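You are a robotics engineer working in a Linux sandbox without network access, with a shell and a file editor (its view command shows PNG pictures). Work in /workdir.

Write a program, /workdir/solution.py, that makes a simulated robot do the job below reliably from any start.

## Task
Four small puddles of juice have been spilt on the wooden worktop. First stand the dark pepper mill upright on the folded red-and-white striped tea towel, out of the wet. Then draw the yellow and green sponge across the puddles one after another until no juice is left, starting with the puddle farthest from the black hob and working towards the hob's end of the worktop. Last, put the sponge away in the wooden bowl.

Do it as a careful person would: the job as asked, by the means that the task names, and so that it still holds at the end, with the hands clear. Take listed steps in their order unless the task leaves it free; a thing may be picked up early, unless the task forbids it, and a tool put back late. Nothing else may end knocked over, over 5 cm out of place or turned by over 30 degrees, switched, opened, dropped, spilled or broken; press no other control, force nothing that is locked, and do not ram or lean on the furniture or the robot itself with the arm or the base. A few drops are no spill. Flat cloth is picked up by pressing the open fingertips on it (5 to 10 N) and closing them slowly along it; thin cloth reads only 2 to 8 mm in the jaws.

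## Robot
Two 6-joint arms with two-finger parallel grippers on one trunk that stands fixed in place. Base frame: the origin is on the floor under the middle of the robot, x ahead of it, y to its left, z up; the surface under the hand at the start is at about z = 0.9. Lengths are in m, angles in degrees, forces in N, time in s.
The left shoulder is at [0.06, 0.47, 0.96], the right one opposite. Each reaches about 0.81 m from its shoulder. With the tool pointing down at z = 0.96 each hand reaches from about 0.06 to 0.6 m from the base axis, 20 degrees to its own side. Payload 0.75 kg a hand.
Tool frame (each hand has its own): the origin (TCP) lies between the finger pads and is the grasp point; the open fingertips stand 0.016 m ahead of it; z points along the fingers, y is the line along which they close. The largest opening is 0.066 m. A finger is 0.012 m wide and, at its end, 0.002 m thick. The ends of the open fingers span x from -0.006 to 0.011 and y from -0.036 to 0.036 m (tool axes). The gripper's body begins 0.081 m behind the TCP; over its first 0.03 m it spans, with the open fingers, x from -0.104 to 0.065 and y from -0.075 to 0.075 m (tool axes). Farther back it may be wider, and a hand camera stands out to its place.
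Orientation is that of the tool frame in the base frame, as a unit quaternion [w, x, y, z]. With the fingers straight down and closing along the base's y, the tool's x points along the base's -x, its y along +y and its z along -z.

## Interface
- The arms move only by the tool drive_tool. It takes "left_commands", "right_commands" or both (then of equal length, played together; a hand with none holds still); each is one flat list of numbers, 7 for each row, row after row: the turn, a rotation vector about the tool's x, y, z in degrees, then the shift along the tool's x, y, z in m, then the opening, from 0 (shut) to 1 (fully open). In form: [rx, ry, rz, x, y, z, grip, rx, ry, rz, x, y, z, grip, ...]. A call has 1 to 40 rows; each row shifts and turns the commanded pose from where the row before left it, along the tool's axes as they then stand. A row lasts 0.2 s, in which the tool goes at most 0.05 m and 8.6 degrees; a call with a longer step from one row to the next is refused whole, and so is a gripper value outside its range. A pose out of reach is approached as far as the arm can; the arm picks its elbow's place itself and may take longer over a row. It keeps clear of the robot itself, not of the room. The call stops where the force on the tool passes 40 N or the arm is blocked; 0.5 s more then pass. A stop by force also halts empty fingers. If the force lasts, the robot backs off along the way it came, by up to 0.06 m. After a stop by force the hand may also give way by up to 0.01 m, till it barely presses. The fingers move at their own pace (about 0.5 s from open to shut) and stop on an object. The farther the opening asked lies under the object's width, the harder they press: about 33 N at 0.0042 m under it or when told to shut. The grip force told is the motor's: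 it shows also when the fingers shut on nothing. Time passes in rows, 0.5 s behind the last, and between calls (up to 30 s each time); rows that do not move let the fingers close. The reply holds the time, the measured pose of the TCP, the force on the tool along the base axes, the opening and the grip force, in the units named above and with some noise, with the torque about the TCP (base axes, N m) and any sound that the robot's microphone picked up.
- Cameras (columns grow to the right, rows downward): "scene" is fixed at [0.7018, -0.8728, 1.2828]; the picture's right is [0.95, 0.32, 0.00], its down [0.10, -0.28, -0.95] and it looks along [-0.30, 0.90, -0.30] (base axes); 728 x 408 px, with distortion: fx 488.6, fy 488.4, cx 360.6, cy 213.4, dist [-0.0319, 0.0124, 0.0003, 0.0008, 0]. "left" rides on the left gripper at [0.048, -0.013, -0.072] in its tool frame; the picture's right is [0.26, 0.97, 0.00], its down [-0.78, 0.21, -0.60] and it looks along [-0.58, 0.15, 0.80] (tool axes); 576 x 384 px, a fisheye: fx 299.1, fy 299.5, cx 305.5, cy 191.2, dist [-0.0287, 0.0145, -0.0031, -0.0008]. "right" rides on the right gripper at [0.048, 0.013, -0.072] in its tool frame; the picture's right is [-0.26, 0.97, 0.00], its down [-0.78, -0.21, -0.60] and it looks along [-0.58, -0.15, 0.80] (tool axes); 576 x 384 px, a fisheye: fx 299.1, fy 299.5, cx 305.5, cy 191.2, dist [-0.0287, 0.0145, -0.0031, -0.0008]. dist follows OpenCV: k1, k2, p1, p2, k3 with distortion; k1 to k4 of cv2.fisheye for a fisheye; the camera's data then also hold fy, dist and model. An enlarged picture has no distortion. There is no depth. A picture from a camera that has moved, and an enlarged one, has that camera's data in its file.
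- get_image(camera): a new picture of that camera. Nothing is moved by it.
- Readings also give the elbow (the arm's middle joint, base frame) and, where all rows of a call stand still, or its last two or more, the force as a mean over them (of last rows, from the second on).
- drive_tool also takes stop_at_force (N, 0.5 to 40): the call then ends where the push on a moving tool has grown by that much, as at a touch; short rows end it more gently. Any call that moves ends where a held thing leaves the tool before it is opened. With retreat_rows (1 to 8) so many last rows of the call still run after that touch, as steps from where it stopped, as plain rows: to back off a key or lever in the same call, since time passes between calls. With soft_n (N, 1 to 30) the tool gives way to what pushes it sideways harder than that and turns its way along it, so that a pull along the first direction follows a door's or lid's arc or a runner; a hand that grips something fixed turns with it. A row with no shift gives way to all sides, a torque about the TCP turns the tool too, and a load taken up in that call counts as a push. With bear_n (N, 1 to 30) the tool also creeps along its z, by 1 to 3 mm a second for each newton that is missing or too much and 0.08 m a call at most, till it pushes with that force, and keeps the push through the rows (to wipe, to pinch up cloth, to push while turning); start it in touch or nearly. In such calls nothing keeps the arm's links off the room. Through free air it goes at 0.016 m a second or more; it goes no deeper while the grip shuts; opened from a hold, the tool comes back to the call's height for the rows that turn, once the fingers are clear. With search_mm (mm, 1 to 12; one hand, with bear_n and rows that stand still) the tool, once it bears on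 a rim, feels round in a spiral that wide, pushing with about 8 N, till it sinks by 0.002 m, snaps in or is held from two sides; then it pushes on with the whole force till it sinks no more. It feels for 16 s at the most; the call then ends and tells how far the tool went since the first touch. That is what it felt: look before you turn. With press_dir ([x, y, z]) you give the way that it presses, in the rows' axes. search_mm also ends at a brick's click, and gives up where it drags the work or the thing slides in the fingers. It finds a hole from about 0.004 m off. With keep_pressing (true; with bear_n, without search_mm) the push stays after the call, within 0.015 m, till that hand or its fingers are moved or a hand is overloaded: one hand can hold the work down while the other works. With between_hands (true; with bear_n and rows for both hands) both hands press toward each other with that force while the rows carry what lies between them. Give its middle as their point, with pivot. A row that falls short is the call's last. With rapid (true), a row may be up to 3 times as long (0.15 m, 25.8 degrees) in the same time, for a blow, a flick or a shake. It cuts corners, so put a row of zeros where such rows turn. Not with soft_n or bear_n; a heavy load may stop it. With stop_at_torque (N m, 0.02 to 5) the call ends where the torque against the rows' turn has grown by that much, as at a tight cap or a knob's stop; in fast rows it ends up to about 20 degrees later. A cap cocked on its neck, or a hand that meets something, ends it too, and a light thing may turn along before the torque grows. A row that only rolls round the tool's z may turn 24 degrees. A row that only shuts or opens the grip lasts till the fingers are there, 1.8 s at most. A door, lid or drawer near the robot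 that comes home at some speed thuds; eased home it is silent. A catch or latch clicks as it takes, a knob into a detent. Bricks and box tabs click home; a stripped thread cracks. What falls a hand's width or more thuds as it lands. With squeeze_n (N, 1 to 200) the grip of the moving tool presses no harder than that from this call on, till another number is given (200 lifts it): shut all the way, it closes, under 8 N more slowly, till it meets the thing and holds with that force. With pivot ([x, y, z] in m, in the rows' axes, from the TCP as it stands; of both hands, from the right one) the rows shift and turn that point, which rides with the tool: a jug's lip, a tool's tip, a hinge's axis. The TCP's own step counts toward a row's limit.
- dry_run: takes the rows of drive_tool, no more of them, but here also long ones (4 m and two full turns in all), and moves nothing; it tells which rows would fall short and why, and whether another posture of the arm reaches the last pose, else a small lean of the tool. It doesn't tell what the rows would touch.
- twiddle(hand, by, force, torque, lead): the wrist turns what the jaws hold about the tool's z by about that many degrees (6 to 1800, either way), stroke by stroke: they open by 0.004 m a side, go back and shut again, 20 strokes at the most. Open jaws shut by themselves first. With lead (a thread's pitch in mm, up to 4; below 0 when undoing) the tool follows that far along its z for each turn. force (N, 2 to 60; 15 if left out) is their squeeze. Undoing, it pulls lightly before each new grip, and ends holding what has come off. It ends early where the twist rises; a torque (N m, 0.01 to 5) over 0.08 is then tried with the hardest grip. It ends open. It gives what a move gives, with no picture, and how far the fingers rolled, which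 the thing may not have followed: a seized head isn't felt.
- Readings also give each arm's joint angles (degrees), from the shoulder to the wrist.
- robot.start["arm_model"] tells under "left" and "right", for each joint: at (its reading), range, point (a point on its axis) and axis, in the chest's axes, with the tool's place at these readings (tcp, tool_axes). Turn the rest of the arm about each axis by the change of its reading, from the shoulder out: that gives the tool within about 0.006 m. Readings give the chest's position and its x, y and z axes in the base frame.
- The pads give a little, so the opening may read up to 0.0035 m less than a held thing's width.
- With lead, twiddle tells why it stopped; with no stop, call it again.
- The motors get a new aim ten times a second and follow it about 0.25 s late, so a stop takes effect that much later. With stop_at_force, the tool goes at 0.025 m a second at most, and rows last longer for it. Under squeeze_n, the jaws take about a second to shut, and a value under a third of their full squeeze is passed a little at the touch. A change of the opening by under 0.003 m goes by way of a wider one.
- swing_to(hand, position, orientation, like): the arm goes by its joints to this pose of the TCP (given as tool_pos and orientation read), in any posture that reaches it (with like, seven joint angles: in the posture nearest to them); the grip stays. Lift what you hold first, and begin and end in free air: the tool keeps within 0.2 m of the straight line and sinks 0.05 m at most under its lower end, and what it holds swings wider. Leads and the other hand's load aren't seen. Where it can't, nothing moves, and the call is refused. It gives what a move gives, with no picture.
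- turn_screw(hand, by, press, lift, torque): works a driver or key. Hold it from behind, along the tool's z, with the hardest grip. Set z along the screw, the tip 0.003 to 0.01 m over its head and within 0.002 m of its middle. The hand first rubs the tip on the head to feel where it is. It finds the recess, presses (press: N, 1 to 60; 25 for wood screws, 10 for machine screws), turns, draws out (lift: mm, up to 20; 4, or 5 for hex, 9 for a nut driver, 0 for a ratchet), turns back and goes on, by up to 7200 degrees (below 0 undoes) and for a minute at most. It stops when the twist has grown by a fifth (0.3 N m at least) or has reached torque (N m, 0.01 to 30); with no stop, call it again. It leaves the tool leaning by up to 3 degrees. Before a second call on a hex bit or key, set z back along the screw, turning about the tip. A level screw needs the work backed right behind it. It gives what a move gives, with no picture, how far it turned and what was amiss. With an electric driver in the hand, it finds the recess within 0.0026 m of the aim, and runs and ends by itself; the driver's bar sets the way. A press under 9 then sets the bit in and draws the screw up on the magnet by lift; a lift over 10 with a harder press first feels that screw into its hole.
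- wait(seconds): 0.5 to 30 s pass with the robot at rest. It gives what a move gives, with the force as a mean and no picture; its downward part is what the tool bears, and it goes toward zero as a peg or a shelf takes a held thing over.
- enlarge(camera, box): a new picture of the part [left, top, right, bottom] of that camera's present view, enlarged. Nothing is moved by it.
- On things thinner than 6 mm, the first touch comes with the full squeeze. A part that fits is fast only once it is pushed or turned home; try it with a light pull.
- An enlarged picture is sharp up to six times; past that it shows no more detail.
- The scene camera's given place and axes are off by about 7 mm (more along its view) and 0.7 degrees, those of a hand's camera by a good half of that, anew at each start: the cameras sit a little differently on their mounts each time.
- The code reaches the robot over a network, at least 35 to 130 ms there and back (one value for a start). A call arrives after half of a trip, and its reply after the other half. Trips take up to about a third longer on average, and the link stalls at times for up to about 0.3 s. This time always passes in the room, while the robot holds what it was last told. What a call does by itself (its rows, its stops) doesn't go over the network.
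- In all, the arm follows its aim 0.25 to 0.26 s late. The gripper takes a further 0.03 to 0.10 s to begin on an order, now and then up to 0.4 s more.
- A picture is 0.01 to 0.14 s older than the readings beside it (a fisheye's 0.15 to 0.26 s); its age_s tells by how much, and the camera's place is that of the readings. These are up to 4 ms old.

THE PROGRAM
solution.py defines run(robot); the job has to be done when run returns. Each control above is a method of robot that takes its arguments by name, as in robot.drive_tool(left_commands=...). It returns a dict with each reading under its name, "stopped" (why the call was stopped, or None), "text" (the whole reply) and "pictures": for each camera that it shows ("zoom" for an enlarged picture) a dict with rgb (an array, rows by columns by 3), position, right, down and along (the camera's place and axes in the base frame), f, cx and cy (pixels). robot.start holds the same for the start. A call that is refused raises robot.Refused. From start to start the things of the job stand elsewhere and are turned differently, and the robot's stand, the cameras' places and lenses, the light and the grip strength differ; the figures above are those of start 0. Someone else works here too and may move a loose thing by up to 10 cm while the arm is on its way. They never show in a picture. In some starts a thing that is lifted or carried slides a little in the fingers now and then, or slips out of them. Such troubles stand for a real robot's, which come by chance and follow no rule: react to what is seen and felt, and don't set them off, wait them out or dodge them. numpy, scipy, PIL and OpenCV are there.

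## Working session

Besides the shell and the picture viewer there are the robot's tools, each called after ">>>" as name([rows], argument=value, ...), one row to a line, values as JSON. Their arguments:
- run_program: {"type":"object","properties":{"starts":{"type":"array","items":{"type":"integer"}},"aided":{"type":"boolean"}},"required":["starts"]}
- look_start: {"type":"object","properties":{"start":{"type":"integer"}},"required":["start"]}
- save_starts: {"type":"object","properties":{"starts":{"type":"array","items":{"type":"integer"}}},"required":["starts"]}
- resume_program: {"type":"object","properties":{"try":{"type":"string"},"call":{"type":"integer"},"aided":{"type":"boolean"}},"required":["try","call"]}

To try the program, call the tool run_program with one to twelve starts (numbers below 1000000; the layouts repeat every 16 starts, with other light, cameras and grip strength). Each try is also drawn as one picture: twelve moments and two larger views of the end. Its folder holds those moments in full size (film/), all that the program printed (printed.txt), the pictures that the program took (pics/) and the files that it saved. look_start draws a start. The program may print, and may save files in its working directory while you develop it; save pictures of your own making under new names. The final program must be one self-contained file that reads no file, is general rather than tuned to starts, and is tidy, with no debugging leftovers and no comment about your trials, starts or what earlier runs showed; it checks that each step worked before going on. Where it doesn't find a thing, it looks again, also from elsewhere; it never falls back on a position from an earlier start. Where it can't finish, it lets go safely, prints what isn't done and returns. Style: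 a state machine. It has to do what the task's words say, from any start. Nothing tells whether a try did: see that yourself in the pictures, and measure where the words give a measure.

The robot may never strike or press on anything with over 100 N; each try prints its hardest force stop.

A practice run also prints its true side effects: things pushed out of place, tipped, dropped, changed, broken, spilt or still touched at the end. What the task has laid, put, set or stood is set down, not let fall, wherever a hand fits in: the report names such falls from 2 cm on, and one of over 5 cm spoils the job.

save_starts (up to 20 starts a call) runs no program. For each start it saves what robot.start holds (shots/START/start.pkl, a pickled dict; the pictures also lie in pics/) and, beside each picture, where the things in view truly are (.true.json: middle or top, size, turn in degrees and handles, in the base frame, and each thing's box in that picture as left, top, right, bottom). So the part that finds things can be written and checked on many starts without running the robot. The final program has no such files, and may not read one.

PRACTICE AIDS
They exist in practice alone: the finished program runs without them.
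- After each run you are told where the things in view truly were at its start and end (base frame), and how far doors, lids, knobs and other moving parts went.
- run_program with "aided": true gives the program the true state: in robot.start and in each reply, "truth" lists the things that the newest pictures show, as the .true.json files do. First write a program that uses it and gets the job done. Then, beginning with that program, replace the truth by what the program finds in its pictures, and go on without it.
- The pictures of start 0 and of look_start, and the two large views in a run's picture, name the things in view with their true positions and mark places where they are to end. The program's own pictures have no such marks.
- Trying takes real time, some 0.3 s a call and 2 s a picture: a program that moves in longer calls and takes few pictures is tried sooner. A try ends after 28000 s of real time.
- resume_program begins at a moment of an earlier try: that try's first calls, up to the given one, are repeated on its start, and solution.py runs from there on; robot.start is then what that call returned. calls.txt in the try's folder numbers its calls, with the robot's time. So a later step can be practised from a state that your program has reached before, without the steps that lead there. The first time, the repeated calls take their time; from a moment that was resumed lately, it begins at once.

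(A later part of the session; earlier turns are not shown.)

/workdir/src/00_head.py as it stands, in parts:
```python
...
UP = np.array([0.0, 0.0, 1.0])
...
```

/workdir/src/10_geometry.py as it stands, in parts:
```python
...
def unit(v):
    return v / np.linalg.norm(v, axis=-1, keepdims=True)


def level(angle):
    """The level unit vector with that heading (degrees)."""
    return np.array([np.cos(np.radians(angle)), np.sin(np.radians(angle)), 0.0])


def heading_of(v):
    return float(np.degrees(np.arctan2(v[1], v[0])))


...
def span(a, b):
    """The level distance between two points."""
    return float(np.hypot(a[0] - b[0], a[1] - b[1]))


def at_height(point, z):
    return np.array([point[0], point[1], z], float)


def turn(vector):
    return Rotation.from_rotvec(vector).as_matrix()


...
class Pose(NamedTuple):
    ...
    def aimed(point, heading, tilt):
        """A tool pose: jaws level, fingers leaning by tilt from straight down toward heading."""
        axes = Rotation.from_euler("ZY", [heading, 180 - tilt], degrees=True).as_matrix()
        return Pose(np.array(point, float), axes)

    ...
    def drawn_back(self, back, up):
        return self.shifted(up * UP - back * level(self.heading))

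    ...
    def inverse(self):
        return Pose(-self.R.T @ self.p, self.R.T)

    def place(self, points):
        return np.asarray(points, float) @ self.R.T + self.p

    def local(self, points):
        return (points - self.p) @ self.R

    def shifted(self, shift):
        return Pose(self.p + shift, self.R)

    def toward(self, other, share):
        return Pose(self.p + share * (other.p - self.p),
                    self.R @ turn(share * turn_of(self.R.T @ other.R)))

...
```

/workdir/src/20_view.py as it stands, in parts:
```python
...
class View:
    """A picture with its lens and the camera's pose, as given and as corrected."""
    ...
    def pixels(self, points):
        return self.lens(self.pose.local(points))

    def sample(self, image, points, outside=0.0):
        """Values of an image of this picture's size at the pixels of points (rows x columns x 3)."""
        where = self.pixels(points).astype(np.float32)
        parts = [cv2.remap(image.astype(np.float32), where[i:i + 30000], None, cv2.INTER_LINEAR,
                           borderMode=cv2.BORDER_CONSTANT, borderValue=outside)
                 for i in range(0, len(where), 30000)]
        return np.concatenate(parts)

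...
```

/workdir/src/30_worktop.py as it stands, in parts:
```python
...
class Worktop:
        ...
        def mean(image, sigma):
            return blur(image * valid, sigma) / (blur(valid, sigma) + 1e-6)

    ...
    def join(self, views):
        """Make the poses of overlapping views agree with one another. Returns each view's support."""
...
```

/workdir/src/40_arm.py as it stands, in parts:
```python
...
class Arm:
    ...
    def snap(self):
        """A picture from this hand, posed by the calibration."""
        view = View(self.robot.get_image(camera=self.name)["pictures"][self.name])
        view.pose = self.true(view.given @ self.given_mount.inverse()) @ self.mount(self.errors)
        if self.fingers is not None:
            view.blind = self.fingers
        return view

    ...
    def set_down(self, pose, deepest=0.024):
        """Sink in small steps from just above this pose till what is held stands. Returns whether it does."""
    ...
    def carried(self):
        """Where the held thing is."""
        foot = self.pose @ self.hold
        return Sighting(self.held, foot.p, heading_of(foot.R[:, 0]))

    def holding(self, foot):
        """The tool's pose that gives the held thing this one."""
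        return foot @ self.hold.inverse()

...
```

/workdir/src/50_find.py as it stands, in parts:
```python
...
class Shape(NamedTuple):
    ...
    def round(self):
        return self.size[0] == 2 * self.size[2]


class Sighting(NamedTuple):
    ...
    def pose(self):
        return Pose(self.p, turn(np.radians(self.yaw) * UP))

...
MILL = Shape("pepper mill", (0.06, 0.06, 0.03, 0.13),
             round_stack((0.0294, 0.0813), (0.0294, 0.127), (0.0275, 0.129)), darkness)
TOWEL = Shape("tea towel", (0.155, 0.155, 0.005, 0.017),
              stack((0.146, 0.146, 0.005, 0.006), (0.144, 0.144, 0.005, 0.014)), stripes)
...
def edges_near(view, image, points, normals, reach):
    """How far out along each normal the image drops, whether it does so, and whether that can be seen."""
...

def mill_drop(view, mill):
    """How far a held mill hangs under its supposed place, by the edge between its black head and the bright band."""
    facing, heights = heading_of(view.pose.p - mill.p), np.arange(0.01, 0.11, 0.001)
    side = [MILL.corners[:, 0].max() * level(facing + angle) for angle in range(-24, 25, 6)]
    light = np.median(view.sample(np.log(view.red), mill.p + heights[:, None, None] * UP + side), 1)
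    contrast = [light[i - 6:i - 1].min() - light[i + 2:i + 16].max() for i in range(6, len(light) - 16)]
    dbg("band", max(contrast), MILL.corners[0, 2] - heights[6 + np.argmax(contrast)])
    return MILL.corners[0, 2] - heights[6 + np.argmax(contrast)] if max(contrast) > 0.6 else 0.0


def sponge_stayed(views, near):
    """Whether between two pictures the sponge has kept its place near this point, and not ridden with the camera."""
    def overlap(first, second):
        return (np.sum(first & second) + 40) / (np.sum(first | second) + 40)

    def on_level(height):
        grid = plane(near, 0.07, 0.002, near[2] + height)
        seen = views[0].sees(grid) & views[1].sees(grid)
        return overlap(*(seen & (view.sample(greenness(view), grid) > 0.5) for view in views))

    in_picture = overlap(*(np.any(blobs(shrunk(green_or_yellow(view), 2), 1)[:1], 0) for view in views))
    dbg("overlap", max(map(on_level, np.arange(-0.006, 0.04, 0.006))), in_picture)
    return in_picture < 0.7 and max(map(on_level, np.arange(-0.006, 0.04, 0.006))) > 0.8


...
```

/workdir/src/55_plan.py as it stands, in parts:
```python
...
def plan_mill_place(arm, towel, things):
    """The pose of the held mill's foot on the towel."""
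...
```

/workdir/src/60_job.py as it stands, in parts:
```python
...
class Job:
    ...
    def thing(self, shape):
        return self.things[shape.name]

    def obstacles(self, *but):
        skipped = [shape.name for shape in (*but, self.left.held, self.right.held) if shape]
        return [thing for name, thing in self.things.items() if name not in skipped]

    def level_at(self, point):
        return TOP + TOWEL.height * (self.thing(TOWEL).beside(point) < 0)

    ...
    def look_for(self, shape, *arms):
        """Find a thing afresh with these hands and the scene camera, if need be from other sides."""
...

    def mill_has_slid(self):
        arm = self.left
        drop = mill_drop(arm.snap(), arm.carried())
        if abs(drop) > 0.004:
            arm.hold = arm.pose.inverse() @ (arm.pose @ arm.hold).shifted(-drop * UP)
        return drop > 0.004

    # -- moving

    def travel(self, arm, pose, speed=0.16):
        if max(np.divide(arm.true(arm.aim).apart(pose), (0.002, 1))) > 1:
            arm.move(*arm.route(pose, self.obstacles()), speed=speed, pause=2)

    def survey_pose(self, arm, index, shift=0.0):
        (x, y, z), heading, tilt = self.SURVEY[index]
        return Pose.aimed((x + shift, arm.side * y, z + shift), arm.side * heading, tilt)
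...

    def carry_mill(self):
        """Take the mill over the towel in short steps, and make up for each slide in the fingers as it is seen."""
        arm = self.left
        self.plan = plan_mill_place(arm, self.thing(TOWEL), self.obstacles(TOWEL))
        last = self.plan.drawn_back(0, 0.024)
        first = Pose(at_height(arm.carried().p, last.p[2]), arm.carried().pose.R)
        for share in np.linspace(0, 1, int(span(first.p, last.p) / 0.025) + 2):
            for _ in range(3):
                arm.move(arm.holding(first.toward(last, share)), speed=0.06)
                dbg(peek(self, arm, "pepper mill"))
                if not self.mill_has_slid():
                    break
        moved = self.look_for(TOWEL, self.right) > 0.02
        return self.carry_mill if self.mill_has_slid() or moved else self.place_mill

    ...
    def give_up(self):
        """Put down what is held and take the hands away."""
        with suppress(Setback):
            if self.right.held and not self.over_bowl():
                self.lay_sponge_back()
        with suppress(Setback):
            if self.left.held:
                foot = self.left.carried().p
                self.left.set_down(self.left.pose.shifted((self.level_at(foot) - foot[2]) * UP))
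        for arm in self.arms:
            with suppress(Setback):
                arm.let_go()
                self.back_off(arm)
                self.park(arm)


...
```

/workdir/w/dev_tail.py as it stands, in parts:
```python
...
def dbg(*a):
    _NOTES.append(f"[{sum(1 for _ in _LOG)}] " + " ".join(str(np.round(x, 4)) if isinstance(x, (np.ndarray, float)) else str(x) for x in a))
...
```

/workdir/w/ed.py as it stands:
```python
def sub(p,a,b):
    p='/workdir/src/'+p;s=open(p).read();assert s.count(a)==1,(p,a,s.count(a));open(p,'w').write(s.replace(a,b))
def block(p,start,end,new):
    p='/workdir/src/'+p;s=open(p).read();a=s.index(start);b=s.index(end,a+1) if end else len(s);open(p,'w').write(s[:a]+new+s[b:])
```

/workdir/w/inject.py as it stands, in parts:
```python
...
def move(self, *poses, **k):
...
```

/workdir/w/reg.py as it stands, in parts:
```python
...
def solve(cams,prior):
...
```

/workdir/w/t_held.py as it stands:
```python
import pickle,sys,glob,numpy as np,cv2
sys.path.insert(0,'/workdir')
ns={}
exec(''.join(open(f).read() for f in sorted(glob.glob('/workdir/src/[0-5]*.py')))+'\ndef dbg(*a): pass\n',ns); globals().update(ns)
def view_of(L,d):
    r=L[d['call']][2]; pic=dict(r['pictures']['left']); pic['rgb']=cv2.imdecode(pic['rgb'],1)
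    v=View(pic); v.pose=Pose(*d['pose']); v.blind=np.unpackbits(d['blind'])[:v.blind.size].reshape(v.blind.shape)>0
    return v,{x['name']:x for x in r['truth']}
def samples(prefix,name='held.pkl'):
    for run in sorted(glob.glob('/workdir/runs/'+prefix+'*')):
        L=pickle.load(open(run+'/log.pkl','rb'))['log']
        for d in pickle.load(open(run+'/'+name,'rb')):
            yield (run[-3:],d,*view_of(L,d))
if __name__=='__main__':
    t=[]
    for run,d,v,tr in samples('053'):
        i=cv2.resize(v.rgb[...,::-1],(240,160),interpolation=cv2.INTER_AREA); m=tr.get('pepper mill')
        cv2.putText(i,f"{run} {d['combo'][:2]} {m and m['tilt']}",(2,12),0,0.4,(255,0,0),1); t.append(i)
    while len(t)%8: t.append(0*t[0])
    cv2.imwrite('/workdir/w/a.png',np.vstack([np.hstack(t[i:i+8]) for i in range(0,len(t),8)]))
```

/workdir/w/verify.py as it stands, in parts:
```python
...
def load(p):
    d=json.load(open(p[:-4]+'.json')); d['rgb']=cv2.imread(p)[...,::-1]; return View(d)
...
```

```bash
cd /workdir/w && cat > /tmp/p.py <<'EOF'
from ed import sub, block
block('50_find.py', 'def mill_drop(', 'def sponge_stayed(', '''def mill_slide(view, tool, hold):
    """The held mill's pose in the tool's frame if it has slid or swung from this one, else None.

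    The edge between its black head and the bright band tells: its place the height, its curve the lean.
    """
    radius, band = MILL.corners[:, 0].max(), MILL.corners[0, 2]
    facing = heading_of((tool @ hold).local(view.pose.p))
    spread = np.array([0.3, 0.006, 0.002, 0.03])    # of the swing between the pads, and of the shift

    def moved(change):
        return Pose(np.zeros(3), turn([0, change[0], 0])) @ hold @ Pose(change[1:], np.eye(3))

    def arc(change, angle, count):
        angles = np.radians(facing + np.linspace(-angle, angle, count))
        return (tool @ moved(change)).place(np.c_[radius * np.cos(angles), radius * np.sin(angles), [band] * count])

    def misfit(change, columns, rows):
        model = view.pixels(arc(change, 68, 35))
        return np.r_[np.interp(columns, *model[model[:, 0].argsort()].T) - rows, change / spread]

    rises = np.arange(-0.07, 0.03, 0.001)
    side = arc(np.zeros(4), 24, 9) + rises[:, None, None] * (tool @ hold).R[:, 2]
    light = np.median(view.sample(np.log(view.red), side), 1)
    contrast = [light[i - 6:i - 1].min() - light[i + 2:i + 16].max() for i in range(6, len(light) - 16)]
    if max(contrast) < 0.6:
        return None
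    change = np.array([0, 0, 0, rises[6 + np.argmax(contrast)]])
    for angle, reach in ((30, 0.004), (42, 0.003), (55, 0.002), (55, 0.0015)):
        points = arc(change, angle, 25)
        down = np.broadcast_to(-(tool @ moved(change)).R[:, 2], points.shape)
        shift, found, _ = edges_near(view, -view.red / 100, points, down, reach)
        if found.sum() > 10:
            edge = view.pixels((points + shift[:, None] * down)[found])
            change = least_squares(misfit, change, loss="soft_l1", x_scale=spread, args=tuple(edge.T)).x
    dbg("band", round(max(contrast), 1), found.sum(), round(np.degrees(change[0]), 1), (change[1:] * 1000).round(1))
    return moved(change) if abs(change[3]) > 0.004 or abs(np.degrees(change[0])) > 5 else None


''')
block('60_job.py', '    def mill_has_slid(', '    # -- moving', '''    def mill_has_slid(self):
        hold = mill_slide(self.left.snap(), self.left.pose, self.left.hold)
        self.left.hold = hold or self.left.hold
        return hold is not None

''')
block('60_job.py', '    def carry_mill(', '        moved = self.look_for(TOWEL', '''    def carry_mill(self):
        """Take the mill upright over the towel in short steps, and set out afresh if it slides in the fingers."""
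        arm = self.left
        self.plan = plan_mill_place(arm, self.thing(TOWEL), self.obstacles(TOWEL))
        foot, last = arm.pose @ arm.hold, self.plan.drawn_back(0, 0.024)
        first = Pose(at_height(foot.p, last.p[2]), foot.R)
        for share in np.linspace(0, 1, int(span(first.p, last.p) / 0.025) + 2):
            arm.move(arm.holding(first.toward(last, share)), speed=0.06)
            if self.mill_has_slid():
                return self.carry_mill
''')
sub('60_job.py', '''                foot = self.left.carried().p
                self.left.set_down(self.left.pose.shifted((self.level_at(foot) - foot[2]) * UP))
''', '''                mill = self.left.carried()
                self.left.set_down(self.left.holding(mill._replace(p=at_height(mill.p, self.level_at(mill.p))).pose))
''')
EOF
cp -r ../src ../w/src_v1 && PYTHONPATH=. python3 /tmp/p.py && cat > t_lean3.py <<'EOF'
from t_held import *
import t_held, json, os
log=[]
t_held.ns['dbg']=lambda *a: log.append(a[1:])
def lean(tool,hold):
    f=tool@hold; return np.degrees(np.arcsin(f.R[:,2]@level(tool.heading))), f.p
nominal=Pose.aimed(np.array([0,0,0.063])-0.001*level(0),0,42).inverse()
for run,d,v,tr in samples('053'):
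    tool=Pose(*d['tool']); hold=nominal; n=0
    while n<6:
        h=mill_slide(v,tool,hold)
        if h is None: break
        hold=h; n+=1
    l,p=lean(tool,hold)
    if n!=1 or abs(l)>3: print(run,d['combo'],n,round(l,1),round((p[2]-.9)*1000,1),log[-1])
print('sequences')
cam=None
for run in ['050_start310']+['049_start30%d'%i for i in range(8)]+['050_start3%02d'%i for i in (8,9,11,12,13,14,15)]:
    hold=nominal; out=[]
    for p in sorted(glob.glob(f'/workdir/runs/{run}/pics/*left.json')):
        j=json.load(open(p))
        if not(45<int(os.path.basename(p)[:3])<87 and j['position'][2]<1.07): continue
        j['rgb']=cv2.imread(p[:-5]+'.png')[...,::-1]; v=View(j)
        right=unit(np.array([0.26,0.97,0])); along=unit(np.array([-0.58,0.15,0.80])); u,_,w=np.linalg.svd(np.array([right,np.cross(along,right),along]).T)
        tool=v.pose@Pose(np.array([0.048,-0.013,-0.072]),u@w).inverse()
        h=mill_slide(v,tool,hold); hold=h or hold
        out.append(('*' if h else '')+'%.0f/%.0f/%d'%(log[-1][2],log[-1][3][2],log[-1][1]))
    print(run[-3:],' '.join(out))
EOF
python3 t_lean3.py
```

```text
300 (0.063, 42, 0) 0 0.0 1.4 (np.float32(2.1), np.int64(25), np.float64(-0.0), array([-0., -0.,  0.]))
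300 (0.11, 18, 0) 1 3.5 -0.1 (np.float32(1.3), np.int64(25), np.float64(-1.6), array([-0.8, -0.1,  0.9]))
303 (0.063, 42, 0) 0 0.1 -0.7 (np.float32(2.0), np.int64(25), np.float64(0.1), array([-1.5,  0.6,  0.3]))
308 (0.063, 42, 0) 0 -0.1 -0.1 (np.float32(1.8), np.int64(25), np.float64(-0.1), array([-1. ,  0.5,  0.3]))
308 (0.108, 28, -0.004) 2 -2.6 4.9 (np.float32(1.4), np.int64(25), np.float64(2.9), array([ 1.7,  0.2, -2.9]))
308 (0.11, 18, 0) 1 4.4 -0.2 (np.float32(1.2), np.int64(25), np.float64(1.7), array([ 1. ,  0.2, -1.2]))
311 (0.063, 42, 0) 0 -0.4 1.0 (np.float32(1.9), np.int64(25), np.float64(-0.0), array([-0., -0.,  0.]))
311 (0.108, 28, -0.004) 1 4.8 -1.6 (np.float32(1.5), np.int64(25), np.float64(-2.3), array([-1.9, -0.2,  2.5]))
311 (0.11, 18, 0) 1 6.6 -2.0 (np.float32(1.2), np.int64(25), np.float64(1.1), array([ 0.7,  0.1, -0.8]))
314 (0.063, 42, 0) 0 -0.1 0.8 (np.float32(2.1), np.int64(25), np.float64(-0.0), array([-0., -0.,  0.]))
314 (0.108, 28, -0.004) 2 -5.3 7.0 (np.float32(1.4), np.int64(25), np.float64(-0.0), array([-0., -0.,  0.]))
314 (0.11, 18, 0) 1 3.4 -0.8 (np.float32(1.2), np.int64(25), np.float64(-3.4), array([-2.4, -0.2,  3.7]))
315 (0.063, 42, 0) 0 -0.7 3.6 (np.float32(1.9), np.int64(24), np.float64(1.3), array([-4. ,  1.6, -4. ]))
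315 (0.11, 18, 0) 0 24.1 48.5 (np.float32(1.3), np.int64(25), np.float64(1.5), array([ 0.9,  0.1, -1.4]))
sequences
310 *-12/-25/25 1/-1/25 1/-1/25 *-11/12/25 -1/1/25 -1/1/25 1/-1/25 -1/1/25 -0/0/25 -1/1/25 -3/3/24 0/0/25 0/-0/25 1/-1/25 0/-0/25 0/-0/25
300 -0/2/24 -0/2/25 -0/2/25 -0/2/25 -0/2/25 -0/2/25 -0/2/25 -0/2/25 -0/2/25 -0/2/25 -0/2/25
301 -0/0/23 -0/0/23 -0/0/25 -0/0/25 -0/0/24 -0/0/25 -1/0/25 -0/0/25 -1/0/24 -1/0/25 -0/0/25 -0/-0/25 -0/0/25
302 -1/4/22 -1/4/23 *-1/4/23 0/-0/23 0/-0/22 0/-0/22 -0/0/22 -0/0/22 0/-0/21 -0/0/22 0/-0/22 0/-0/24 0/0/24 0/-0/23
303 *-1/5/25 -0/-0/25 -0/-0/25 -0/-0/25 0/-0/25 -0/-0/25 -0/-0/25 -0/-0/25 -0/-0/25 0/-0/25 -0/0/25 0/-0/25
304 *-1/9/24 -0/0/23 -0/0/24 -0/0/23 -0/0/24 -0/0/23 -0/0/24 0/-0/24 -0/-0/23 -0/0/23 -0/0/24
305 1/-4/25 1/-4/25 1/-4/25 1/-4/25 1/-4/25 1/-4/25 1/-4/25 1/-4/25 1/-4/25 1/-4/25 1/-4/25
306 -0/0/25 -0/0/25 -0/0/25 -0/-0/25 -0/0/25 -0/-0/25 -0/0/25 0/0/25 0/0/25 -0/0/25 -0/0/25 -0/0/25 -0/0/25 -0/0/25 -0/0/25
307 0/-1/25 0/-1/23 0/-1/23 0/-1/23 0/-1/23 0/-1/23 0/-1/23 0/-1/23 0/-1/23 0/-1/23 0/-1/23 0/-1/23 0/-1/23
308 -2/1/24 -2/1/24 -2/1/23 -2/1/22 -2/1/22 -2/1/22 -2/1/22 -2/1/24 -2/1/25 -3/1/24 -3/1/24 -3/1/24 -4/2/23 -3/2/24
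309 -3/-3/21 -3/-3/21 -3/-3/21 -2/-3/21 -3/-3/21 -3/-3/21 -3/-3/21 -3/-3/21 -3/-3/21 -3/-3/24 -3/-3/21 -3/-3/21
311 -0/-0/25 -1/0/25 -0/-0/25 -1/0/25 -1/-0/25 -0/-0/25 -0/-0/25 -0/-0/25 -1/-0/25 -1/-0/25 -0/-0/25
312 -2/1/18 -0/0/22 -2/2/17 -2/2/20 -2/2/22 -2/2/17 -2/2/17 -2/2/16 -0/0/21 -0/0/22 -2/2/17
313 *-2/7/25 0/-0/25 0/-0/25 0/-0/25 0/-0/25 0/-0/25 0/-0/25 0/-0/25 0/-0/25 0/-0/25 0/0/25 0/-0/25
314 -0/0/22 -0/0/22 -0/0/22 -0/0/22 -0/-0/22 -0/0/22 -0/-0/22 -0/0/22 -0/-0/22 -0/0/22 -0/0/22 -0/0/22 -0/0/22 -0/0/22 -0/0/22
315 0/1/25 0/1/25 0/1/25 0/1/25 -0/1/25 0/1/25 0/1/25 0/1/25 0/1/25 0/1/25 0/1/25 0/1/25 0/1/25
```

```bash
cd /workdir/w && cat > t_lean4.py <<'EOF'
from t_held import *
import t_held, json, os, time
log=[]
def dbg(*a): log.append(a[1:])
P=dict(radius=0.0294,top=0.02,n=8,stages=((30, 0.004), (42, 0.004), (55, 0.003), (55, 0.002), (55, 0.002)))
def head_edges(eye, angle):
    radius, band = P['radius'], MILL.corners[0, 2]
    facing, grazing = heading_of(eye), np.degrees(np.arccos(radius / span(eye, (0, 0))))
    rim = np.array([level(facing + a) for a in np.linspace(-angle, angle, 25)])
    points = radius * rim + band * UP
    normals = unit(np.cross(np.cross(UP, rim), points - eye))
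    normals *= -np.sign(normals[:, 2:])
    sides = np.array([level(facing + a) for a in (-grazing, grazing)] * P['n'])
    return np.r_[points, radius * sides + np.linspace(band + 0.002, band + P['top'], 2*P['n'])[:, None] * UP], np.r_[normals, sides]
def mill_slide(view, tool, hold):
    radius, band = MILL.corners[:, 0].max(), MILL.corners[0, 2]
    foot = start = tool @ hold
    rises = np.arange(-0.07, 0.03, 0.001)
    front = head_edges(foot.local(view.pose.p), 24)[0][:25]
    light = np.median(view.sample(np.log(view.red), foot.place(front + rises[:, None, None] * UP)), 1)
    contrast = [light[i - 4:i - 1].min() - light[i + 2:i + 16].max() for i in range(4, len(light) - 16)]
    if max(contrast) < 0.6:
        dbg('band',max(contrast),0,0,[0,0,0]); return None
    change = np.array([0, 0, 0, rises[4 + np.argmax(contrast)]])
    spread = np.array([0.3, 0.006, 0.002, 0.03])
    def moved(change):
        return Pose(np.zeros(3), turn([0, change[0], 0])) @ hold @ Pose(change[1:], np.eye(3))
    for angle, reach in P['stages']:
        foot = tool @ moved(change)
        points, normals = head_edges(foot.local(view.pose.p), angle)
        shift, found, _ = edges_near(view, -view.red / 100, foot.place(points), normals @ foot.R.T, reach)
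        rows = np.c_[np.cross(points - foot.local(tool.p), normals)[:, 1], normals, shift][found] / 0.0002
        step = np.zeros(4)
        for softness in (20, 6, 2, 1.5):
            weight = 1 / (1 + ((rows[:, 4] - rows[:, :4] @ step) / softness) ** 2)
            step = np.linalg.solve(rows[:, :4].T * weight @ rows[:, :4] + np.diag(spread ** -2), rows[:, :4].T * weight @ rows[:, 4] - change / spread ** 2)
        change = change + step
    dbg("band", round(max(contrast), 1), (int(found[:25].sum()),int(found[25:].sum())), round(np.degrees(change[0]), 1), (change[1:] * 1000).round(1))
    return moved(change) if abs(change[3]) > 0.004 or abs(np.degrees(change[0])) > 5 else None
def lean(tool,hold):
    f=tool@hold; return np.degrees(np.arcsin(f.R[:,2]@level(tool.heading))), f.p
nominal=Pose.aimed(np.array([0,0,0.063])-0.001*level(0),0,42).inverse()
def static(S,slide,show=True):
  E=[]
  for run,d,v,tr in S:
    tool=Pose(*d['tool']); hold=nominal; n=0
    while n<6:
        h=slide(v,tool,hold)
        if h is None: break
        hold=h; n+=1
    l,p=lean(tool,hold); E.append((l,(p[2]-.9)*1000))
    if show and (n!=(d['combo'][0]!=0.063) or abs(l)>3): print(run,d['combo'],n,round(l,1),round((p[2]-.9)*1000,1),*log[-1])
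  print(np.mean(E,0).round(1),np.std(E,0).round(1),np.abs(E).max(0).round(1))
def sequences(slide,runs):
  for run in runs:
    hold=nominal; out=[]
    for p in sorted(glob.glob(f'/workdir/runs/{run}/pics/*left.json')):
        j=json.load(open(p))
        if not(45<int(os.path.basename(p)[:3])<87 and j['position'][2]<1.09): continue
        j['rgb']=cv2.imread(p[:-5]+'.png')[...,::-1]; v=View(j)
        right=unit(np.array([0.26,0.97,0])); along=unit(np.array([-0.58,0.15,0.80])); u,_,w=np.linalg.svd(np.array([right,np.cross(along,right),along]).T)
        tool=v.pose@Pose(np.array([0.048,-0.013,-0.072]),u@w).inverse()
        h=slide(v,tool,hold); hold=h or hold
        out.append(('*' if h else '')+'%.0f/%.0f'%(log[-1][2],log[-1][3][2]))
    print(run[-3:],' '.join(out),log[-1][1])
RUNS=['050_start310','052_start310']+['049_start30%d'%i for i in range(8)]+['050_start3%02d'%i for i in (8,9,11,12,13,14,15)]
if __name__=='__main__':
    S=list(samples('053'))
    static(S,mill_slide); sequences(mill_slide,RUNS)
    for r in (0.029,0.03):
        P['radius']=r; static(S,mill_slide,False)
EOF
python3 t_lean4.py
```

```text
300 (0.11, 18, 0) 1 3.1 0.4 1.3 (25, 12) -0.1 [-0.  -0.   0.1]
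308 (0.108, 28, -0.004) 1 -3.5 4.1 1.4 (25, 12) -0.1 [-0.  -0.   0.1]
308 (0.11, 18, 0) 1 3.8 1.2 1.2 (25, 12) -0.1 [-0. -0.  0.]
[-0.2  1.1] [1.3 1.2] [3.8 4.1]
310 *-7/-27 *-12/1 1/-1 *19/-6 *-21/15 *-14/19 *-15/4 *11/-4 *-3/5 *8/-4 -2/1 *-12/4 *9/-6 *-7/7 -5/-2 -5/-2 (13, 16)
310 *6/-46 2/-2 *-15/7 *-14/12 *10/-8 1/-1 1/-1 1/-1 0/-0 1/-1 0/-0 1/-0 0/-0 0/-0 0/-0 0/-0 (25, 16)
300 -0/2 -0/2 -0/2 -0/2 -0/2 -0/2 -0/2 -0/2 -0/2 -0/2 -0/2 (23, 11)
301 -2/1 -2/1 -2/1 -2/1 -2/1 -1/1 -1/1 -1/1 -1/1 -1/1 -2/1 -1/1 -2/1 (25, 14)
302 *-1/4 0/-0 0/-0 0/0 0/-0 0/-0 0/-0 0/-0 0/-0 0/-0 0/-0 0/-0 0/-0 0/-0 (25, 10)
303 *-1/5 -0/0 0/-0 -1/1 0/-0 -0/0 0/-0 -0/0 -0/0 -0/0 0/-0 -0/0 (24, 13)
304 *-1/8 -1/0 -1/0 -0/0 -0/0 -1/0 -0/0 -0/0 -0/0 -0/0 -0/0 (24, 13)
305 -0/-3 -0/-2 -0/-3 -0/-3 -0/-3 -0/-3 -0/-3 0/-3 -0/-3 -0/-3 -0/-3 (24, 13)
306 -1/-0 -0/-0 -0/-0 -1/-0 -1/-0 -1/-0 -1/-0 -1/-0 -1/-0 -1/-1 -1/-1 0/-1 -1/-0 -0/-0 -1/-0 (23, 10)
307 1/-1 1/-1 1/-1 1/-1 1/-1 1/-1 1/-1 1/-1 1/-1 1/-1 1/-1 1/-1 1/-1 (25, 12)
308 -2/1 -2/1 -2/1 -2/1 -2/1 -3/1 -2/1 -3/2 -3/1 -3/2 -3/2 -3/2 -3/2 -3/2 (23, 12)
309 *-2/-4 0/-0 -0/-0 -0/0 -0/0 0/-0 -0/-0 -0/-0 -0/-0 -0/-0 -0/0 -0/0 (24, 11)
311 -1/1 -1/1 -1/1 -1/1 -1/1 -1/0 -1/0 -1/1 -1/1 -1/0 -1/0 (20, 15)
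312 -1/0 -1/0 -1/-0 -0/0 -1/0 -1/0 -1/0 -0/0 -1/0 -1/0 -1/0 (24, 11)
313 *-2/7 -1/1 0/0 -0/0 0/0 0/0 0/0 0/0 0/0 -0/0 0/0 -0/0 (25, 14)
314 -1/-1 -0/-1 -0/-1 -0/-1 -1/-1 -0/-1 -1/-1 -1/-1 -1/-1 -1/-1 -0/-1 -2/-1 0/-1 -1/-1 -1/-1 (24, 13)
315 -1/2 -1/2 -1/2 -2/3 -1/2 -0/2 -0/2 -0/2 -0/2 -0/2 -0/2 -0/2 -1/2 (24, 13)
[-0.1  1.5] [1.4 1.5] [3.6 4.9]
[-0.3  0.5] [1.3 1.1] [3.9 3.6]/workdir/w/t_lean4.py:8: RuntimeWarning: invalid value encountered in arccos
  facing, grazing = heading_of(eye), np.degrees(np.arccos(radius / span(eye, (0, 0))))
```

```bash
cd /workdir/w && cat > t_lean5.py <<'EOF'
from t_lean4 import *
S=list(samples('052_start310','drops.pkl'))
tiles=[]
for k in (0,1,8,14):
    run,d,v,tr=S[k]
    m,h=np.array(tr['pepper mill']['centre']),np.array(tr['head of the pepper mill']['centre'])
    ax=unit(h-m); tp=m-0.037*ax
    print('axis',ax.round(3),'cam-from-axis',np.linalg.norm(np.cross(v.pose.p-m,ax)).round(4),'cam height',((v.pose.p-tp)@ax).round(4))
    right=unit(np.array([0.26,0.97,0])); along=unit(np.array([-0.58,0.15,0.80])); u,_,w=np.linalg.svd(np.array([right,np.cross(along,right),along]).T)
    tool=v.pose@Pose(np.array([0.048,-0.013,-0.072]),u@w).inverse()
    print('  tool',tool.heading,tool.tilt,'axis in tool',(ax@tool.R).round(3),'mid',tool.local(h).round(4))
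    hold=mill_slide(v,tool,nominal); print(log[-1])
    foot=tool@hold
    pts,_=head_edges(foot.local(v.pose.p),55)
    i=(255*(v.rgb[...,::-1]/255.)**0.6).astype(np.uint8); i=cv2.resize(i,None,fx=1.6,fy=1.6)
    for a,b in v.pixels(foot.place(pts)): cv2.circle(i,(int(a*1.6),int(b*1.6)),2,(0,0,255),-1)
    tiles.append(i)
cv2.imwrite('a.png',np.vstack([np.hstack(tiles[:2]),np.hstack(tiles[2:])]))
EOF
python3 t_lean5.py
```

```text
axis [-0.12   0.105  0.987] cam-from-axis 0.0709 cam height 0.1332
  tool -28.378402467400427 41.99923328181589 axis in tool [-0.545  0.049 -0.837] mid [ 0.0086  0.0092 -0.01  ]
(np.float32(1.5), (25, 9), np.float64(-11.6), array([-12.6,  -0.5, -32.7]))
axis [-0.103  0.118  0.988] cam-from-axis 0.0706 cam height 0.1335
  tool -28.37397568581913 41.34701305218908 axis in tool [-0.542  0.067 -0.838] mid [ 0.0089  0.0097 -0.0107]
(np.float32(1.6), (24, 13), np.float64(9.3), array([ -1.9,  -1.5, -48. ]))
axis [-0.105  0.12   0.987] cam-from-axis 0.0715 cam height 0.132
  tool -28.301757809703993 41.951539091199564 axis in tool [-0.549  0.066 -0.833] mid [ 0.0074  0.007  -0.0099]
(np.float32(1.5), (25, 12), np.float64(-11.8), array([-11. ,  -0.6, -35. ]))
axis [-0.105  0.12   0.987] cam-from-axis 0.0701 cam height 0.1324
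  tool -27.704645040395686 41.25500620498903 axis in tool [-0.539  0.06  -0.84 ] mid [ 0.0074  0.005  -0.0107]
(np.float32(1.5), (25, 11), np.float64(-11.5), array([-10.9,  -0.6, -35.1]))
```

View /workdir/w/a.png

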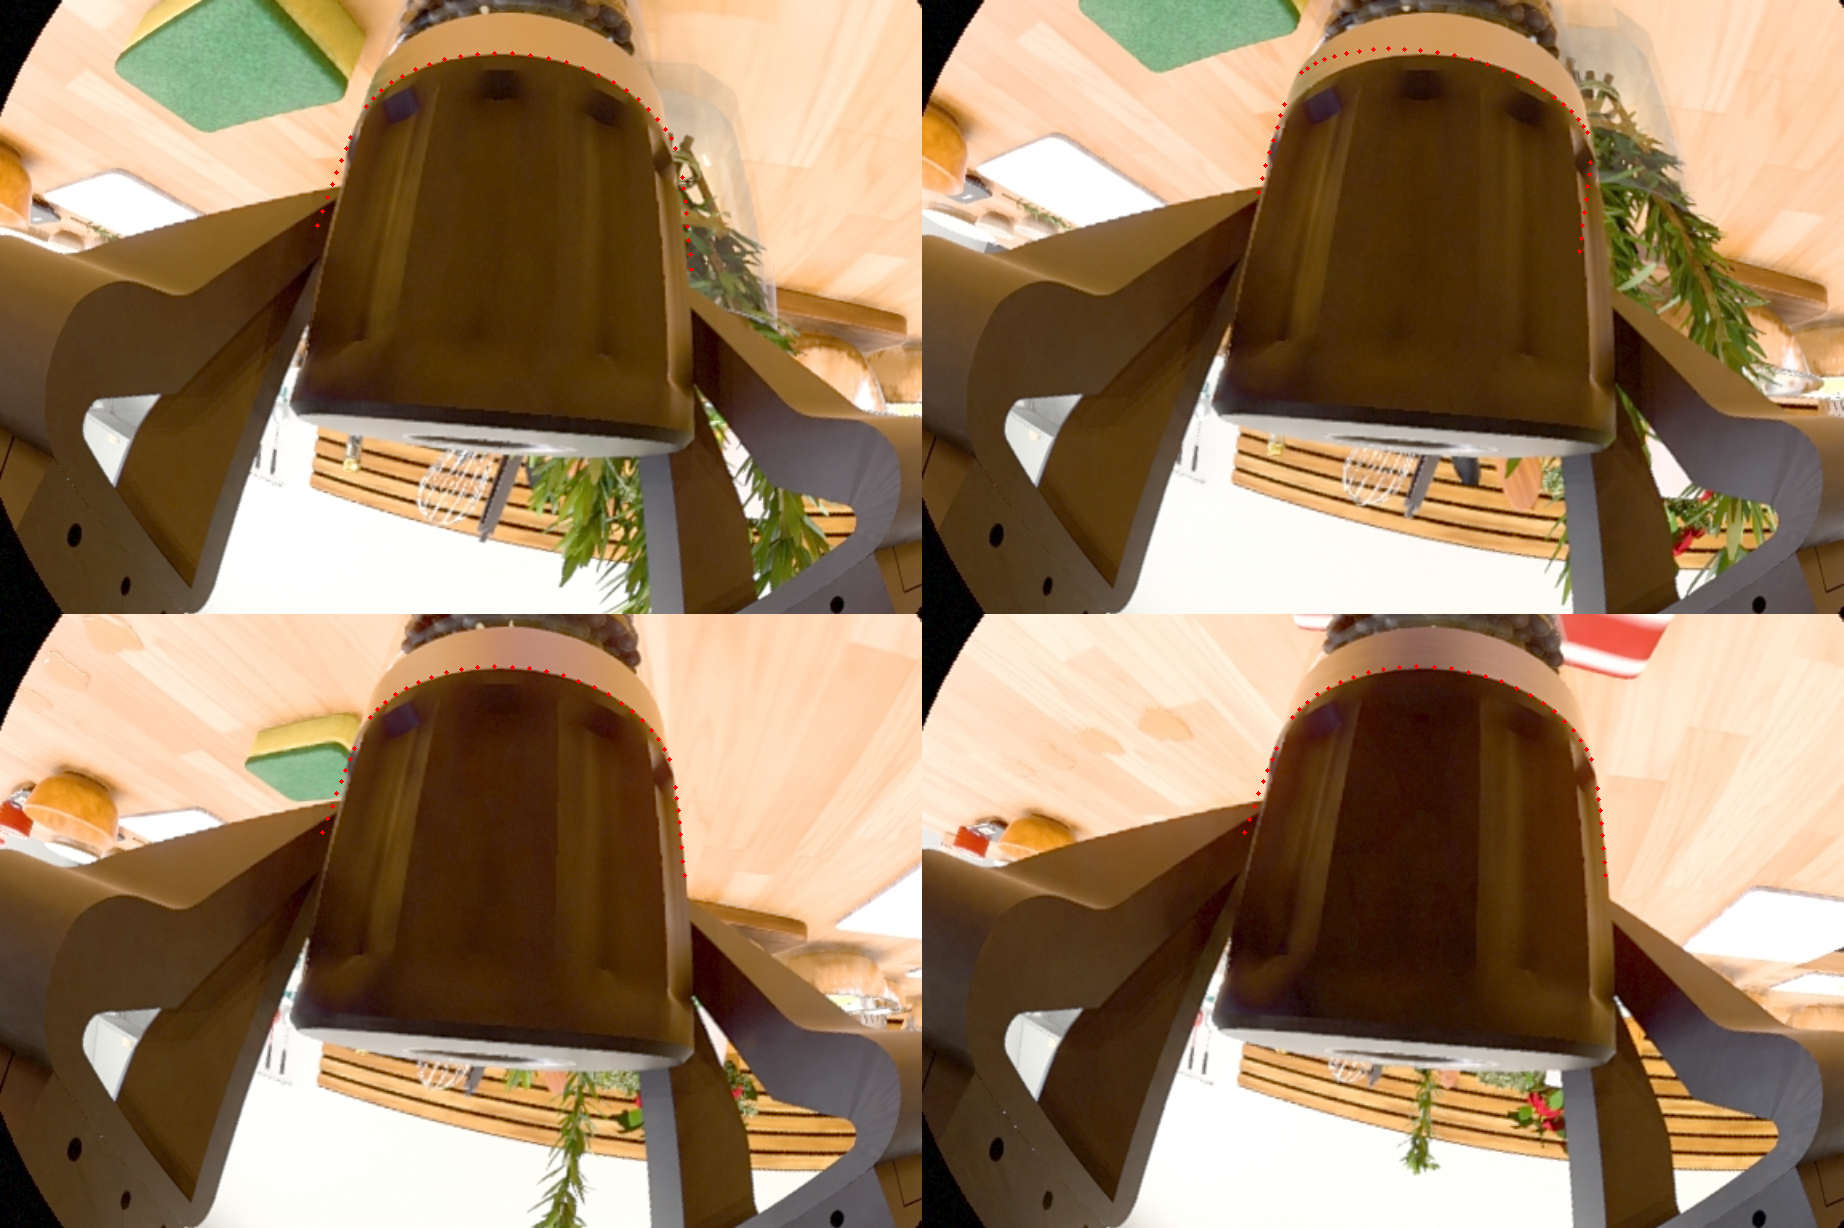

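```bash
cd /workdir/w && cat > t_lean6.py <<'EOF'
from t_lean4 import *
import t_lean4
P=dict(radius=0.0297,top=0.02,n=8,cap=13,starts=(0,-0.2,0.2,-0.4),stages=((30, 0.004), (42, 0.004), (55, 0.003), (55, 0.002), (55, 0.002)))
def head_edges(eye, angle):
    radius, band = P['radius'], MILL.corners[0, 2]
    facing, grazing = heading_of(eye), np.degrees(np.arccos(radius / max(span(eye, (0, 0)),0.04)))
    rim = np.array([level(facing + a) for a in np.linspace(-angle, angle, 25)])
    points = radius * rim + band * UP
    normals = unit(np.cross(np.cross(UP, rim), points - eye))
    normals *= -np.sign(normals[:, 2:])
    sides = np.array([level(facing + a) for a in (-grazing, grazing)] * P['n']).reshape(-1,3)
    rim=rim[::2][:P['cap']]
    top = 0.028 * rim + 0.129 * UP
    tn = unit(np.cross(np.cross(UP, rim), top - eye)); tn*=np.sign(tn[:,2:])
    return np.r_[points, radius * sides + np.linspace(band + 0.002, band + P['top'], 2*P['n'])[:, None] * UP, top], np.r_[normals, sides, tn]
def mill_slide(view, tool, hold):
    spread = np.array([0.04, 0.3, 0.008, 0.002, 0.03])
    def moved(change):
        pivot = Pose(hold.local(np.zeros(3)), np.eye(3))
        return hold @ pivot @ Pose(np.zeros(3), turn([*change[:2], 0])) @ pivot.inverse() @ Pose(change[2:], np.eye(3))
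    def fit(pitch):
        change = np.array([0, pitch, 0, 0, 0.0]); foot = tool @ moved(change)
        rises = np.arange(-0.07, 0.03, 0.001)
        front = head_edges(foot.local(view.pose.p), 24)[0][:25]
        light = np.median(view.sample(np.log(view.red), foot.place(front + rises[:, None, None] * UP)), 1)
        contrast = [light[i - 4:i - 1].min() - light[i + 2:i + 16].max() for i in range(4, len(light) - 16)]
        change[4] = rises[4 + np.argmax(contrast)]
        for angle, reach in P['stages']:
            foot = tool @ moved(change)
            points, normals = head_edges(foot.local(view.pose.p), angle)
            shift, found, _ = edges_near(view, -view.red / 100, foot.place(points), normals @ foot.R.T, reach)
            rows = np.c_[np.cross(points - foot.local(tool.p), normals)[:, :2], normals, shift][found] / 0.0003
            step = np.zeros(5)
            for softness in (20, 6, 2, 1.5):
                weight = 1 / (1 + ((rows[:, 5] - rows[:, :5] @ step) / softness) ** 2)
                step = np.linalg.solve(rows[:, :5].T * weight @ rows[:, :5] + np.diag(spread ** -2), rows[:, :5].T * weight @ rows[:, 5] - change / spread ** 2)
            change = change + step
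        return weight.sum() - 0.5*np.sum((change/spread)**2), change, max(contrast)
    score, change, c = max(map(fit, P['starts']), key=lambda f: f[0])
    dbg("band", round(c, 1), round(score), round(np.degrees(change[1]), 1), (change[2:] * 1000).round(1), round(np.degrees(change[0]), 1))
    return moved(change) if abs(change[4]) > 0.004 or abs(np.degrees(change[1])) > 5 else None
if __name__=='__main__':
    S=list(samples('053'))
    for cap,n,starts in ((13,8,(0,-.2,.2,-.4)),(0,8,(0,-.2,.2,-.4)),(13,0,(0,-.2,.2,-.4)),(13,8,(0,))):
        P.update(cap=cap,n=n,starts=starts); print('==',cap,n,starts); t=time.time()
        static(S,mill_slide); sequences(mill_slide,RUNS[:2]); print(time.time()-t)
EOF
python3 t_lean6.py
```

```text
== 13 8 (0, -0.2, 0.2, -0.4)
300 (0.08, 50, -0.004) 1 -3.3 1.1 1.9 23 0.6 [-0.6  0.1 -0.2] 0.0
300 (0.11, 18, 0) 1 3.1 -0.3 1.0 34 -0.1 [-0. -0. -0.] 0.0
308 (0.11, 18, 0) 1 -5.0 2.7 1.0 32 0.9 [ 0.2 -0.1 -0.2] 0.4
311 (0.108, 28, -0.004) 1 -3.3 5.0 1.2 39 2.1 [ 1.3  0.  -2.4] -0.3
311 (0.11, 18, 0) 2 0.5 1.9 1.2 35 0.6 [ 0.2  0.2 -0.4] -0.6
315 (0.08, 50, -0.004) 1 -5.7 2.8 1.9 18 0.1 [-0.1 -0.  -0. ] -0.0
315 (0.11, 18, 0) 2 -13.7 7.1 0.8 29 2.3 [ 0.8 -0.3 -1.1] 0.7
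[-1.3  1.4] [2.5 1.4] [13.7  7.1]
310 *-18/-19 -1/1 -2/1 -2/1 -2/2 -2/1 -2/1 -2/2 *-6/4 -4/3 *-5/4 *-17/12 *7/1 *-7/-5 *5/3 -3/-4 23
310 *-8/-38 -1/0 -1/1 *-12/10 *10/-8 1/-1 1/-1 1/-1 0/-0 2/-1 0/-0 0/-0 0/-0 0/-0 0/-0 0/-0 47
10.436916589736938
== 0 8 (0, -0.2, 0.2, -0.4)
300 (0.11, 18, 0) 1 3.1 -0.3 0.4 34 -0.6 [-0.4 -0.1  0.4] 0.2
303 (0.105, 55, -0.006) 1 4.4 -5.8 1.8 30 0.3 [ 0.2  0.1 -0.2] -0.2
308 (0.108, 28, -0.004) 1 -3.7 3.6 1.4 30 -1.8 [-0.7  0.   1.2] -0.3
308 (0.11, 18, 0) 3 2.7 0.8 0.4 34 0.5 [-0.2 -0.   0.2] 0.2
311 (0.105, 55, -0.006) 1 3.7 -3.5 1.8 32 0.2 [ 0.1  0.1 -0.1] -0.2
314 (0.105, 55, -0.006) 1 3.4 -4.4 1.7 32 0.2 [ 0.1  0.  -0.1] -0.1
[0.5 0.1] [1.7 1.9] [4.4 5.8]
310 *2/-35 *-8/1 -0/0 1/0 *-17/20 *-22/20 *-0/-10 *7/4 *-0/-6 -4/-1 *-13/3 *10/-4 *3/10 *-4/-10 *3/5 *-1/-10 22
310 *4/-48 *-7/3 *-3/6 *-16/12 *11/-9 3/-2 0/-0 1/-1 0/-0 1/-1 1/-0 1/-0 0/-0 0/-0 0/-0 0/-0 36
10.594255208969116
== 13 0 (0, -0.2, 0.2, -0.4)
300 (0.08, 50, -0.004) 1 -3.4 1.1 1.9 20 1.3 [-0.6 -0.8 -0.6] -0.5
300 (0.11, 18, 0) 2 -11.1 9.9 0.3 25 0.3 [ 0.  -0.1  0. ] 0.5
308 (0.1, 42, 0) 1 -4.6 4.0 1.7 30 3.0 [ 1.3  0.4 -1.9] 1.7
308 (0.11, 18, 0) 5 -10.5 10.6 1.0 25 0.1 [ 0.1 -0.  -0.2] 0.1
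311 (0.11, 18, 0) 2 -9.5 9.4 0.3 25 -2.7 [-1.1 -0.2  2.1] 0.7
315 (0.063, 42, 0) 1 0.5 -0.6 2.0 24 0.2 [ 0.8  0.6 -0.2] 0.0
315 (0.11, 18, 0) 4 -13.7 11.3 0.7 23 2.8 [ 0.6 -0.  -1. ] 0.8
[-1.9  2. ] [3.3 2.9] [13.7 11.3]
310 *-19/-18 -0/0 -0/0 -0/-0 0/-0 -0/0 -0/0 -1/0 -1/0 -1/0 -0/0 -0/0 -0/0 -0/0 -0/0 -0/0 35
310 *-8/-38 -0/0 -0/0 -0/0 -1/0 -1/1 -1/1 -1/0 -1/1 -1/0 -1/0 -1/0 -1/0 -1/0 -1/1 -1/1 36
10.518332481384277
== 13 8 (0,)
300 (0.08, 50, -0.004) 1 -3.4 1.2 1.9 23 0.6 [-0.7  0.1 -0.2] 0.0
300 (0.11, 18, 0) 1 12.9 0.6 1.3 22 -0.2 [-0.1  0.2  0. ] -0.9
303 (0.108, 28, -0.004) 1 -9.2 8.9 1.4 29 1.8 [ 0.4 -0.3 -1.4] 4.2
308 (0.11, 18, 0) 1 14.4 1.5 1.3 23 0.2 [ 0.2  0.2 -0.2] -0.6
311 (0.108, 28, -0.004) 1 -3.3 5.0 1.4 39 -0.1 [-0.1 -0.   0.1] 0.0
311 (0.11, 18, 0) 1 13.3 2.2 1.2 21 0.2 [ 0.2  0.3 -0.3] -1.1
314 (0.11, 18, 0) 1 12.5 1.7 1.3 20 0.1 [ 0.2  0.5 -0.3] -2.0
315 (0.08, 50, -0.004) 1 -5.7 2.8 1.9 18 0.1 [-0.1 -0.  -0. ] -0.0
315 (0.11, 18, 0) 1 11.9 1.7 1.2 23 0.3 [ 0.2  0.4 -0.3] -1.3
[0.4 1.6] [5.  1.7] [14.4  8.9]
310 *-17/-20 -2/1 -2/2 *-26/22 *-14/-20 *16/17 *-4/-6 *9/2 *-6/-2 *5/2 *-11/10 *6/-6 *-6/-8 -3/2 1/-1 0/-2 19
310 *-8/-38 -1/0 -1/1 *-12/10 *11/-9 0/-0 0/-0 0/-0 -0/0 1/-0 -0/0 -0/0 -0/0 -0/0 -0/0 -0/0 47
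2.8605165481567383
```

```bash
cd /workdir/w && cat > t_lean7.py <<'EOF'
from t_lean6 import *
import t_lean6
S=list(samples('053'))
for cap,n,starts,st in ((0,0,(0,),None),(0,0,(0,-.25,.25),None),(13,0,(0,),None),(13,0,(0,-.25),None)):
    P.update(cap=cap,n=n,starts=starts); print('==',cap,n,starts); t=time.time()
    static(S,t_lean6.mill_slide); sequences(t_lean6.mill_slide,RUNS[:2])
EOF
python3 t_lean7.py
```

```text
== 0 0 (0,)
315 (0.063, 42, 0) 1 0.7 -0.7 1.8 24 0.2 [ 0.5  0.6 -0.1] 0.1
[0.2 0.4] [0.8 1.1] [2.4 2.7]
310 *-5/-37 *-11/16 -1/1 -2/2 -2/2 -2/2 -3/2 0/-0 -0/0 0/-0 -2/2 -3/2 -2/2 -3/2 -2/2 -2/2 25
310 *14/-51 *-24/14 -1/0 -1/1 1/-1 1/-2 -0/-0 0/-0 0/-1 -1/1 -1/1 -1/1 -1/1 -0/0 0/-1 -0/-0 25
== 0 0 (0, -0.25, 0.25)
315 (0.063, 42, 0) 1 0.5 -0.6 1.8 24 0.3 [ 0.7  0.6 -0.2] 0.0
[0.2 0.3] [0.8 1.1] [2.4 2.7]
310 *-6/-38 *-11/16 -2/1 -2/2 -2/2 -2/2 -3/2 -0/0 -0/0 0/-0 -2/2 -2/2 -2/2 -3/3 -2/2 -2/2 25
310 *-14/-31 *-2/7 *2/-8 2/-2 *5/-5 2/-1 0/-0 1/-0 1/-1 -0/0 -0/0 0/0 -0/1 0/-0 1/-1 0/-0 25
== 13 0 (0,)
300 (0.11, 18, 0) 2 -6.2 -52.3 0.1 18 -1.2 [-2.3  1.7  1.1] -1.3
308 (0.1, 42, 0) 1 -4.6 4.0 1.7 30 3.0 [ 1.3  0.4 -1.9] 1.7
308 (0.108, 28, -0.004) 2 -1.6 2.7 1.4 34 0.2 [ 0.1  0.  -0.2] 0.0
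308 (0.11, 18, 0) 2 -0.2 -63.3 0.0 15 0.3 [ 0.8  0.2 -1.6] 0.1
311 (0.11, 18, 0) 4 -11.0 -88.1 0.2 18 -0.1 [-0.2  0.1  0.7] -0.1
314 (0.108, 28, -0.004) 2 -0.6 1.8 1.4 35 -1.1 [-0.7 -0.1  1.1] 0.1
314 (0.11, 18, 0) 0 24.2 47.5 1.3 4 2.2 [-0.5  0.2  0.6] -2.3
315 (0.063, 42, 0) 1 0.7 -0.7 1.8 24 0.2 [ 0.5  0.6 -0.1] 0.1
315 (0.1, 42, 0) 1 -3.9 2.6 1.6 32 2.0 [ 0.6  0.1 -1. ] -1.0
315 (0.11, 18, 0) 6 31.1 -31.8 1.2 1 3.3 [  7.3  -2.1 -46.2] 0.9
[ 0.2 -4.4] [ 6.6 21. ] [31.1 88.1]
310 *-19/-19 -1/0 -1/0 -1/0 -0/0 -1/0 -1/0 -1/1 -1/1 -1/1 -1/1 -1/1 -1/1 -1/1 -1/0 -1/1 35
310 *-8/-38 -1/0 -0/0 -0/0 -1/1 -1/1 -1/1 -1/0 -1/1 -1/0 -1/0 -1/0 -1/0 -1/1 -1/1 -1/1 36
== 13 0 (0, -0.25)
300 (0.11, 18, 0) 4 6.3 -131.4 0.6 20 -0.5 [-1.3 -0.2 -0.3] 0.1
308 (0.1, 42, 0) 1 -4.6 4.0 1.7 30 3.0 [ 1.3  0.4 -1.9] 1.7
308 (0.11, 18, 0) 2 -10.2 -98.4 0.3 23 0.1 [ 0.5  0.5 -1.4] -0.2
311 (0.11, 18, 0) 4 -11.0 -88.1 0.2 18 -0.1 [-0.2  0.1  0.7] -0.1
314 (0.11, 18, 0) 3 -8.8 -107.8 0.2 19 0.4 [ 1.5  1.1 -3.2] -0.4
315 (0.063, 42, 0) 1 0.5 -0.6 1.8 24 0.3 [ 0.7  0.6 -0.2] 0.0
315 (0.1, 42, 0) 1 -3.9 2.6 1.6 32 2.0 [ 0.6  0.1 -1. ] -1.0
315 (0.11, 18, 0) 6 -12.4 -54.8 0.1 10 0.1 [-2.1  0.4 17.7] -2.9
[ -1.7 -10.7] [ 3.3 33. ] [ 12.4 131.4]
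310 *-19/-18 -0/0 -0/0 -0/-0 0/-0 -0/0 -0/0 -1/0 -1/0 -1/0 -0/0 -0/0 -0/0 -0/0 -0/0 -0/0 35
310 *-8/-38 -1/0 -0/0 -0/0 -1/1 -1/1 -1/1 -1/0 -1/1 -1/0 -1/0 -1/0 -1/0 -1/1 -1/1 -1/1 36
```

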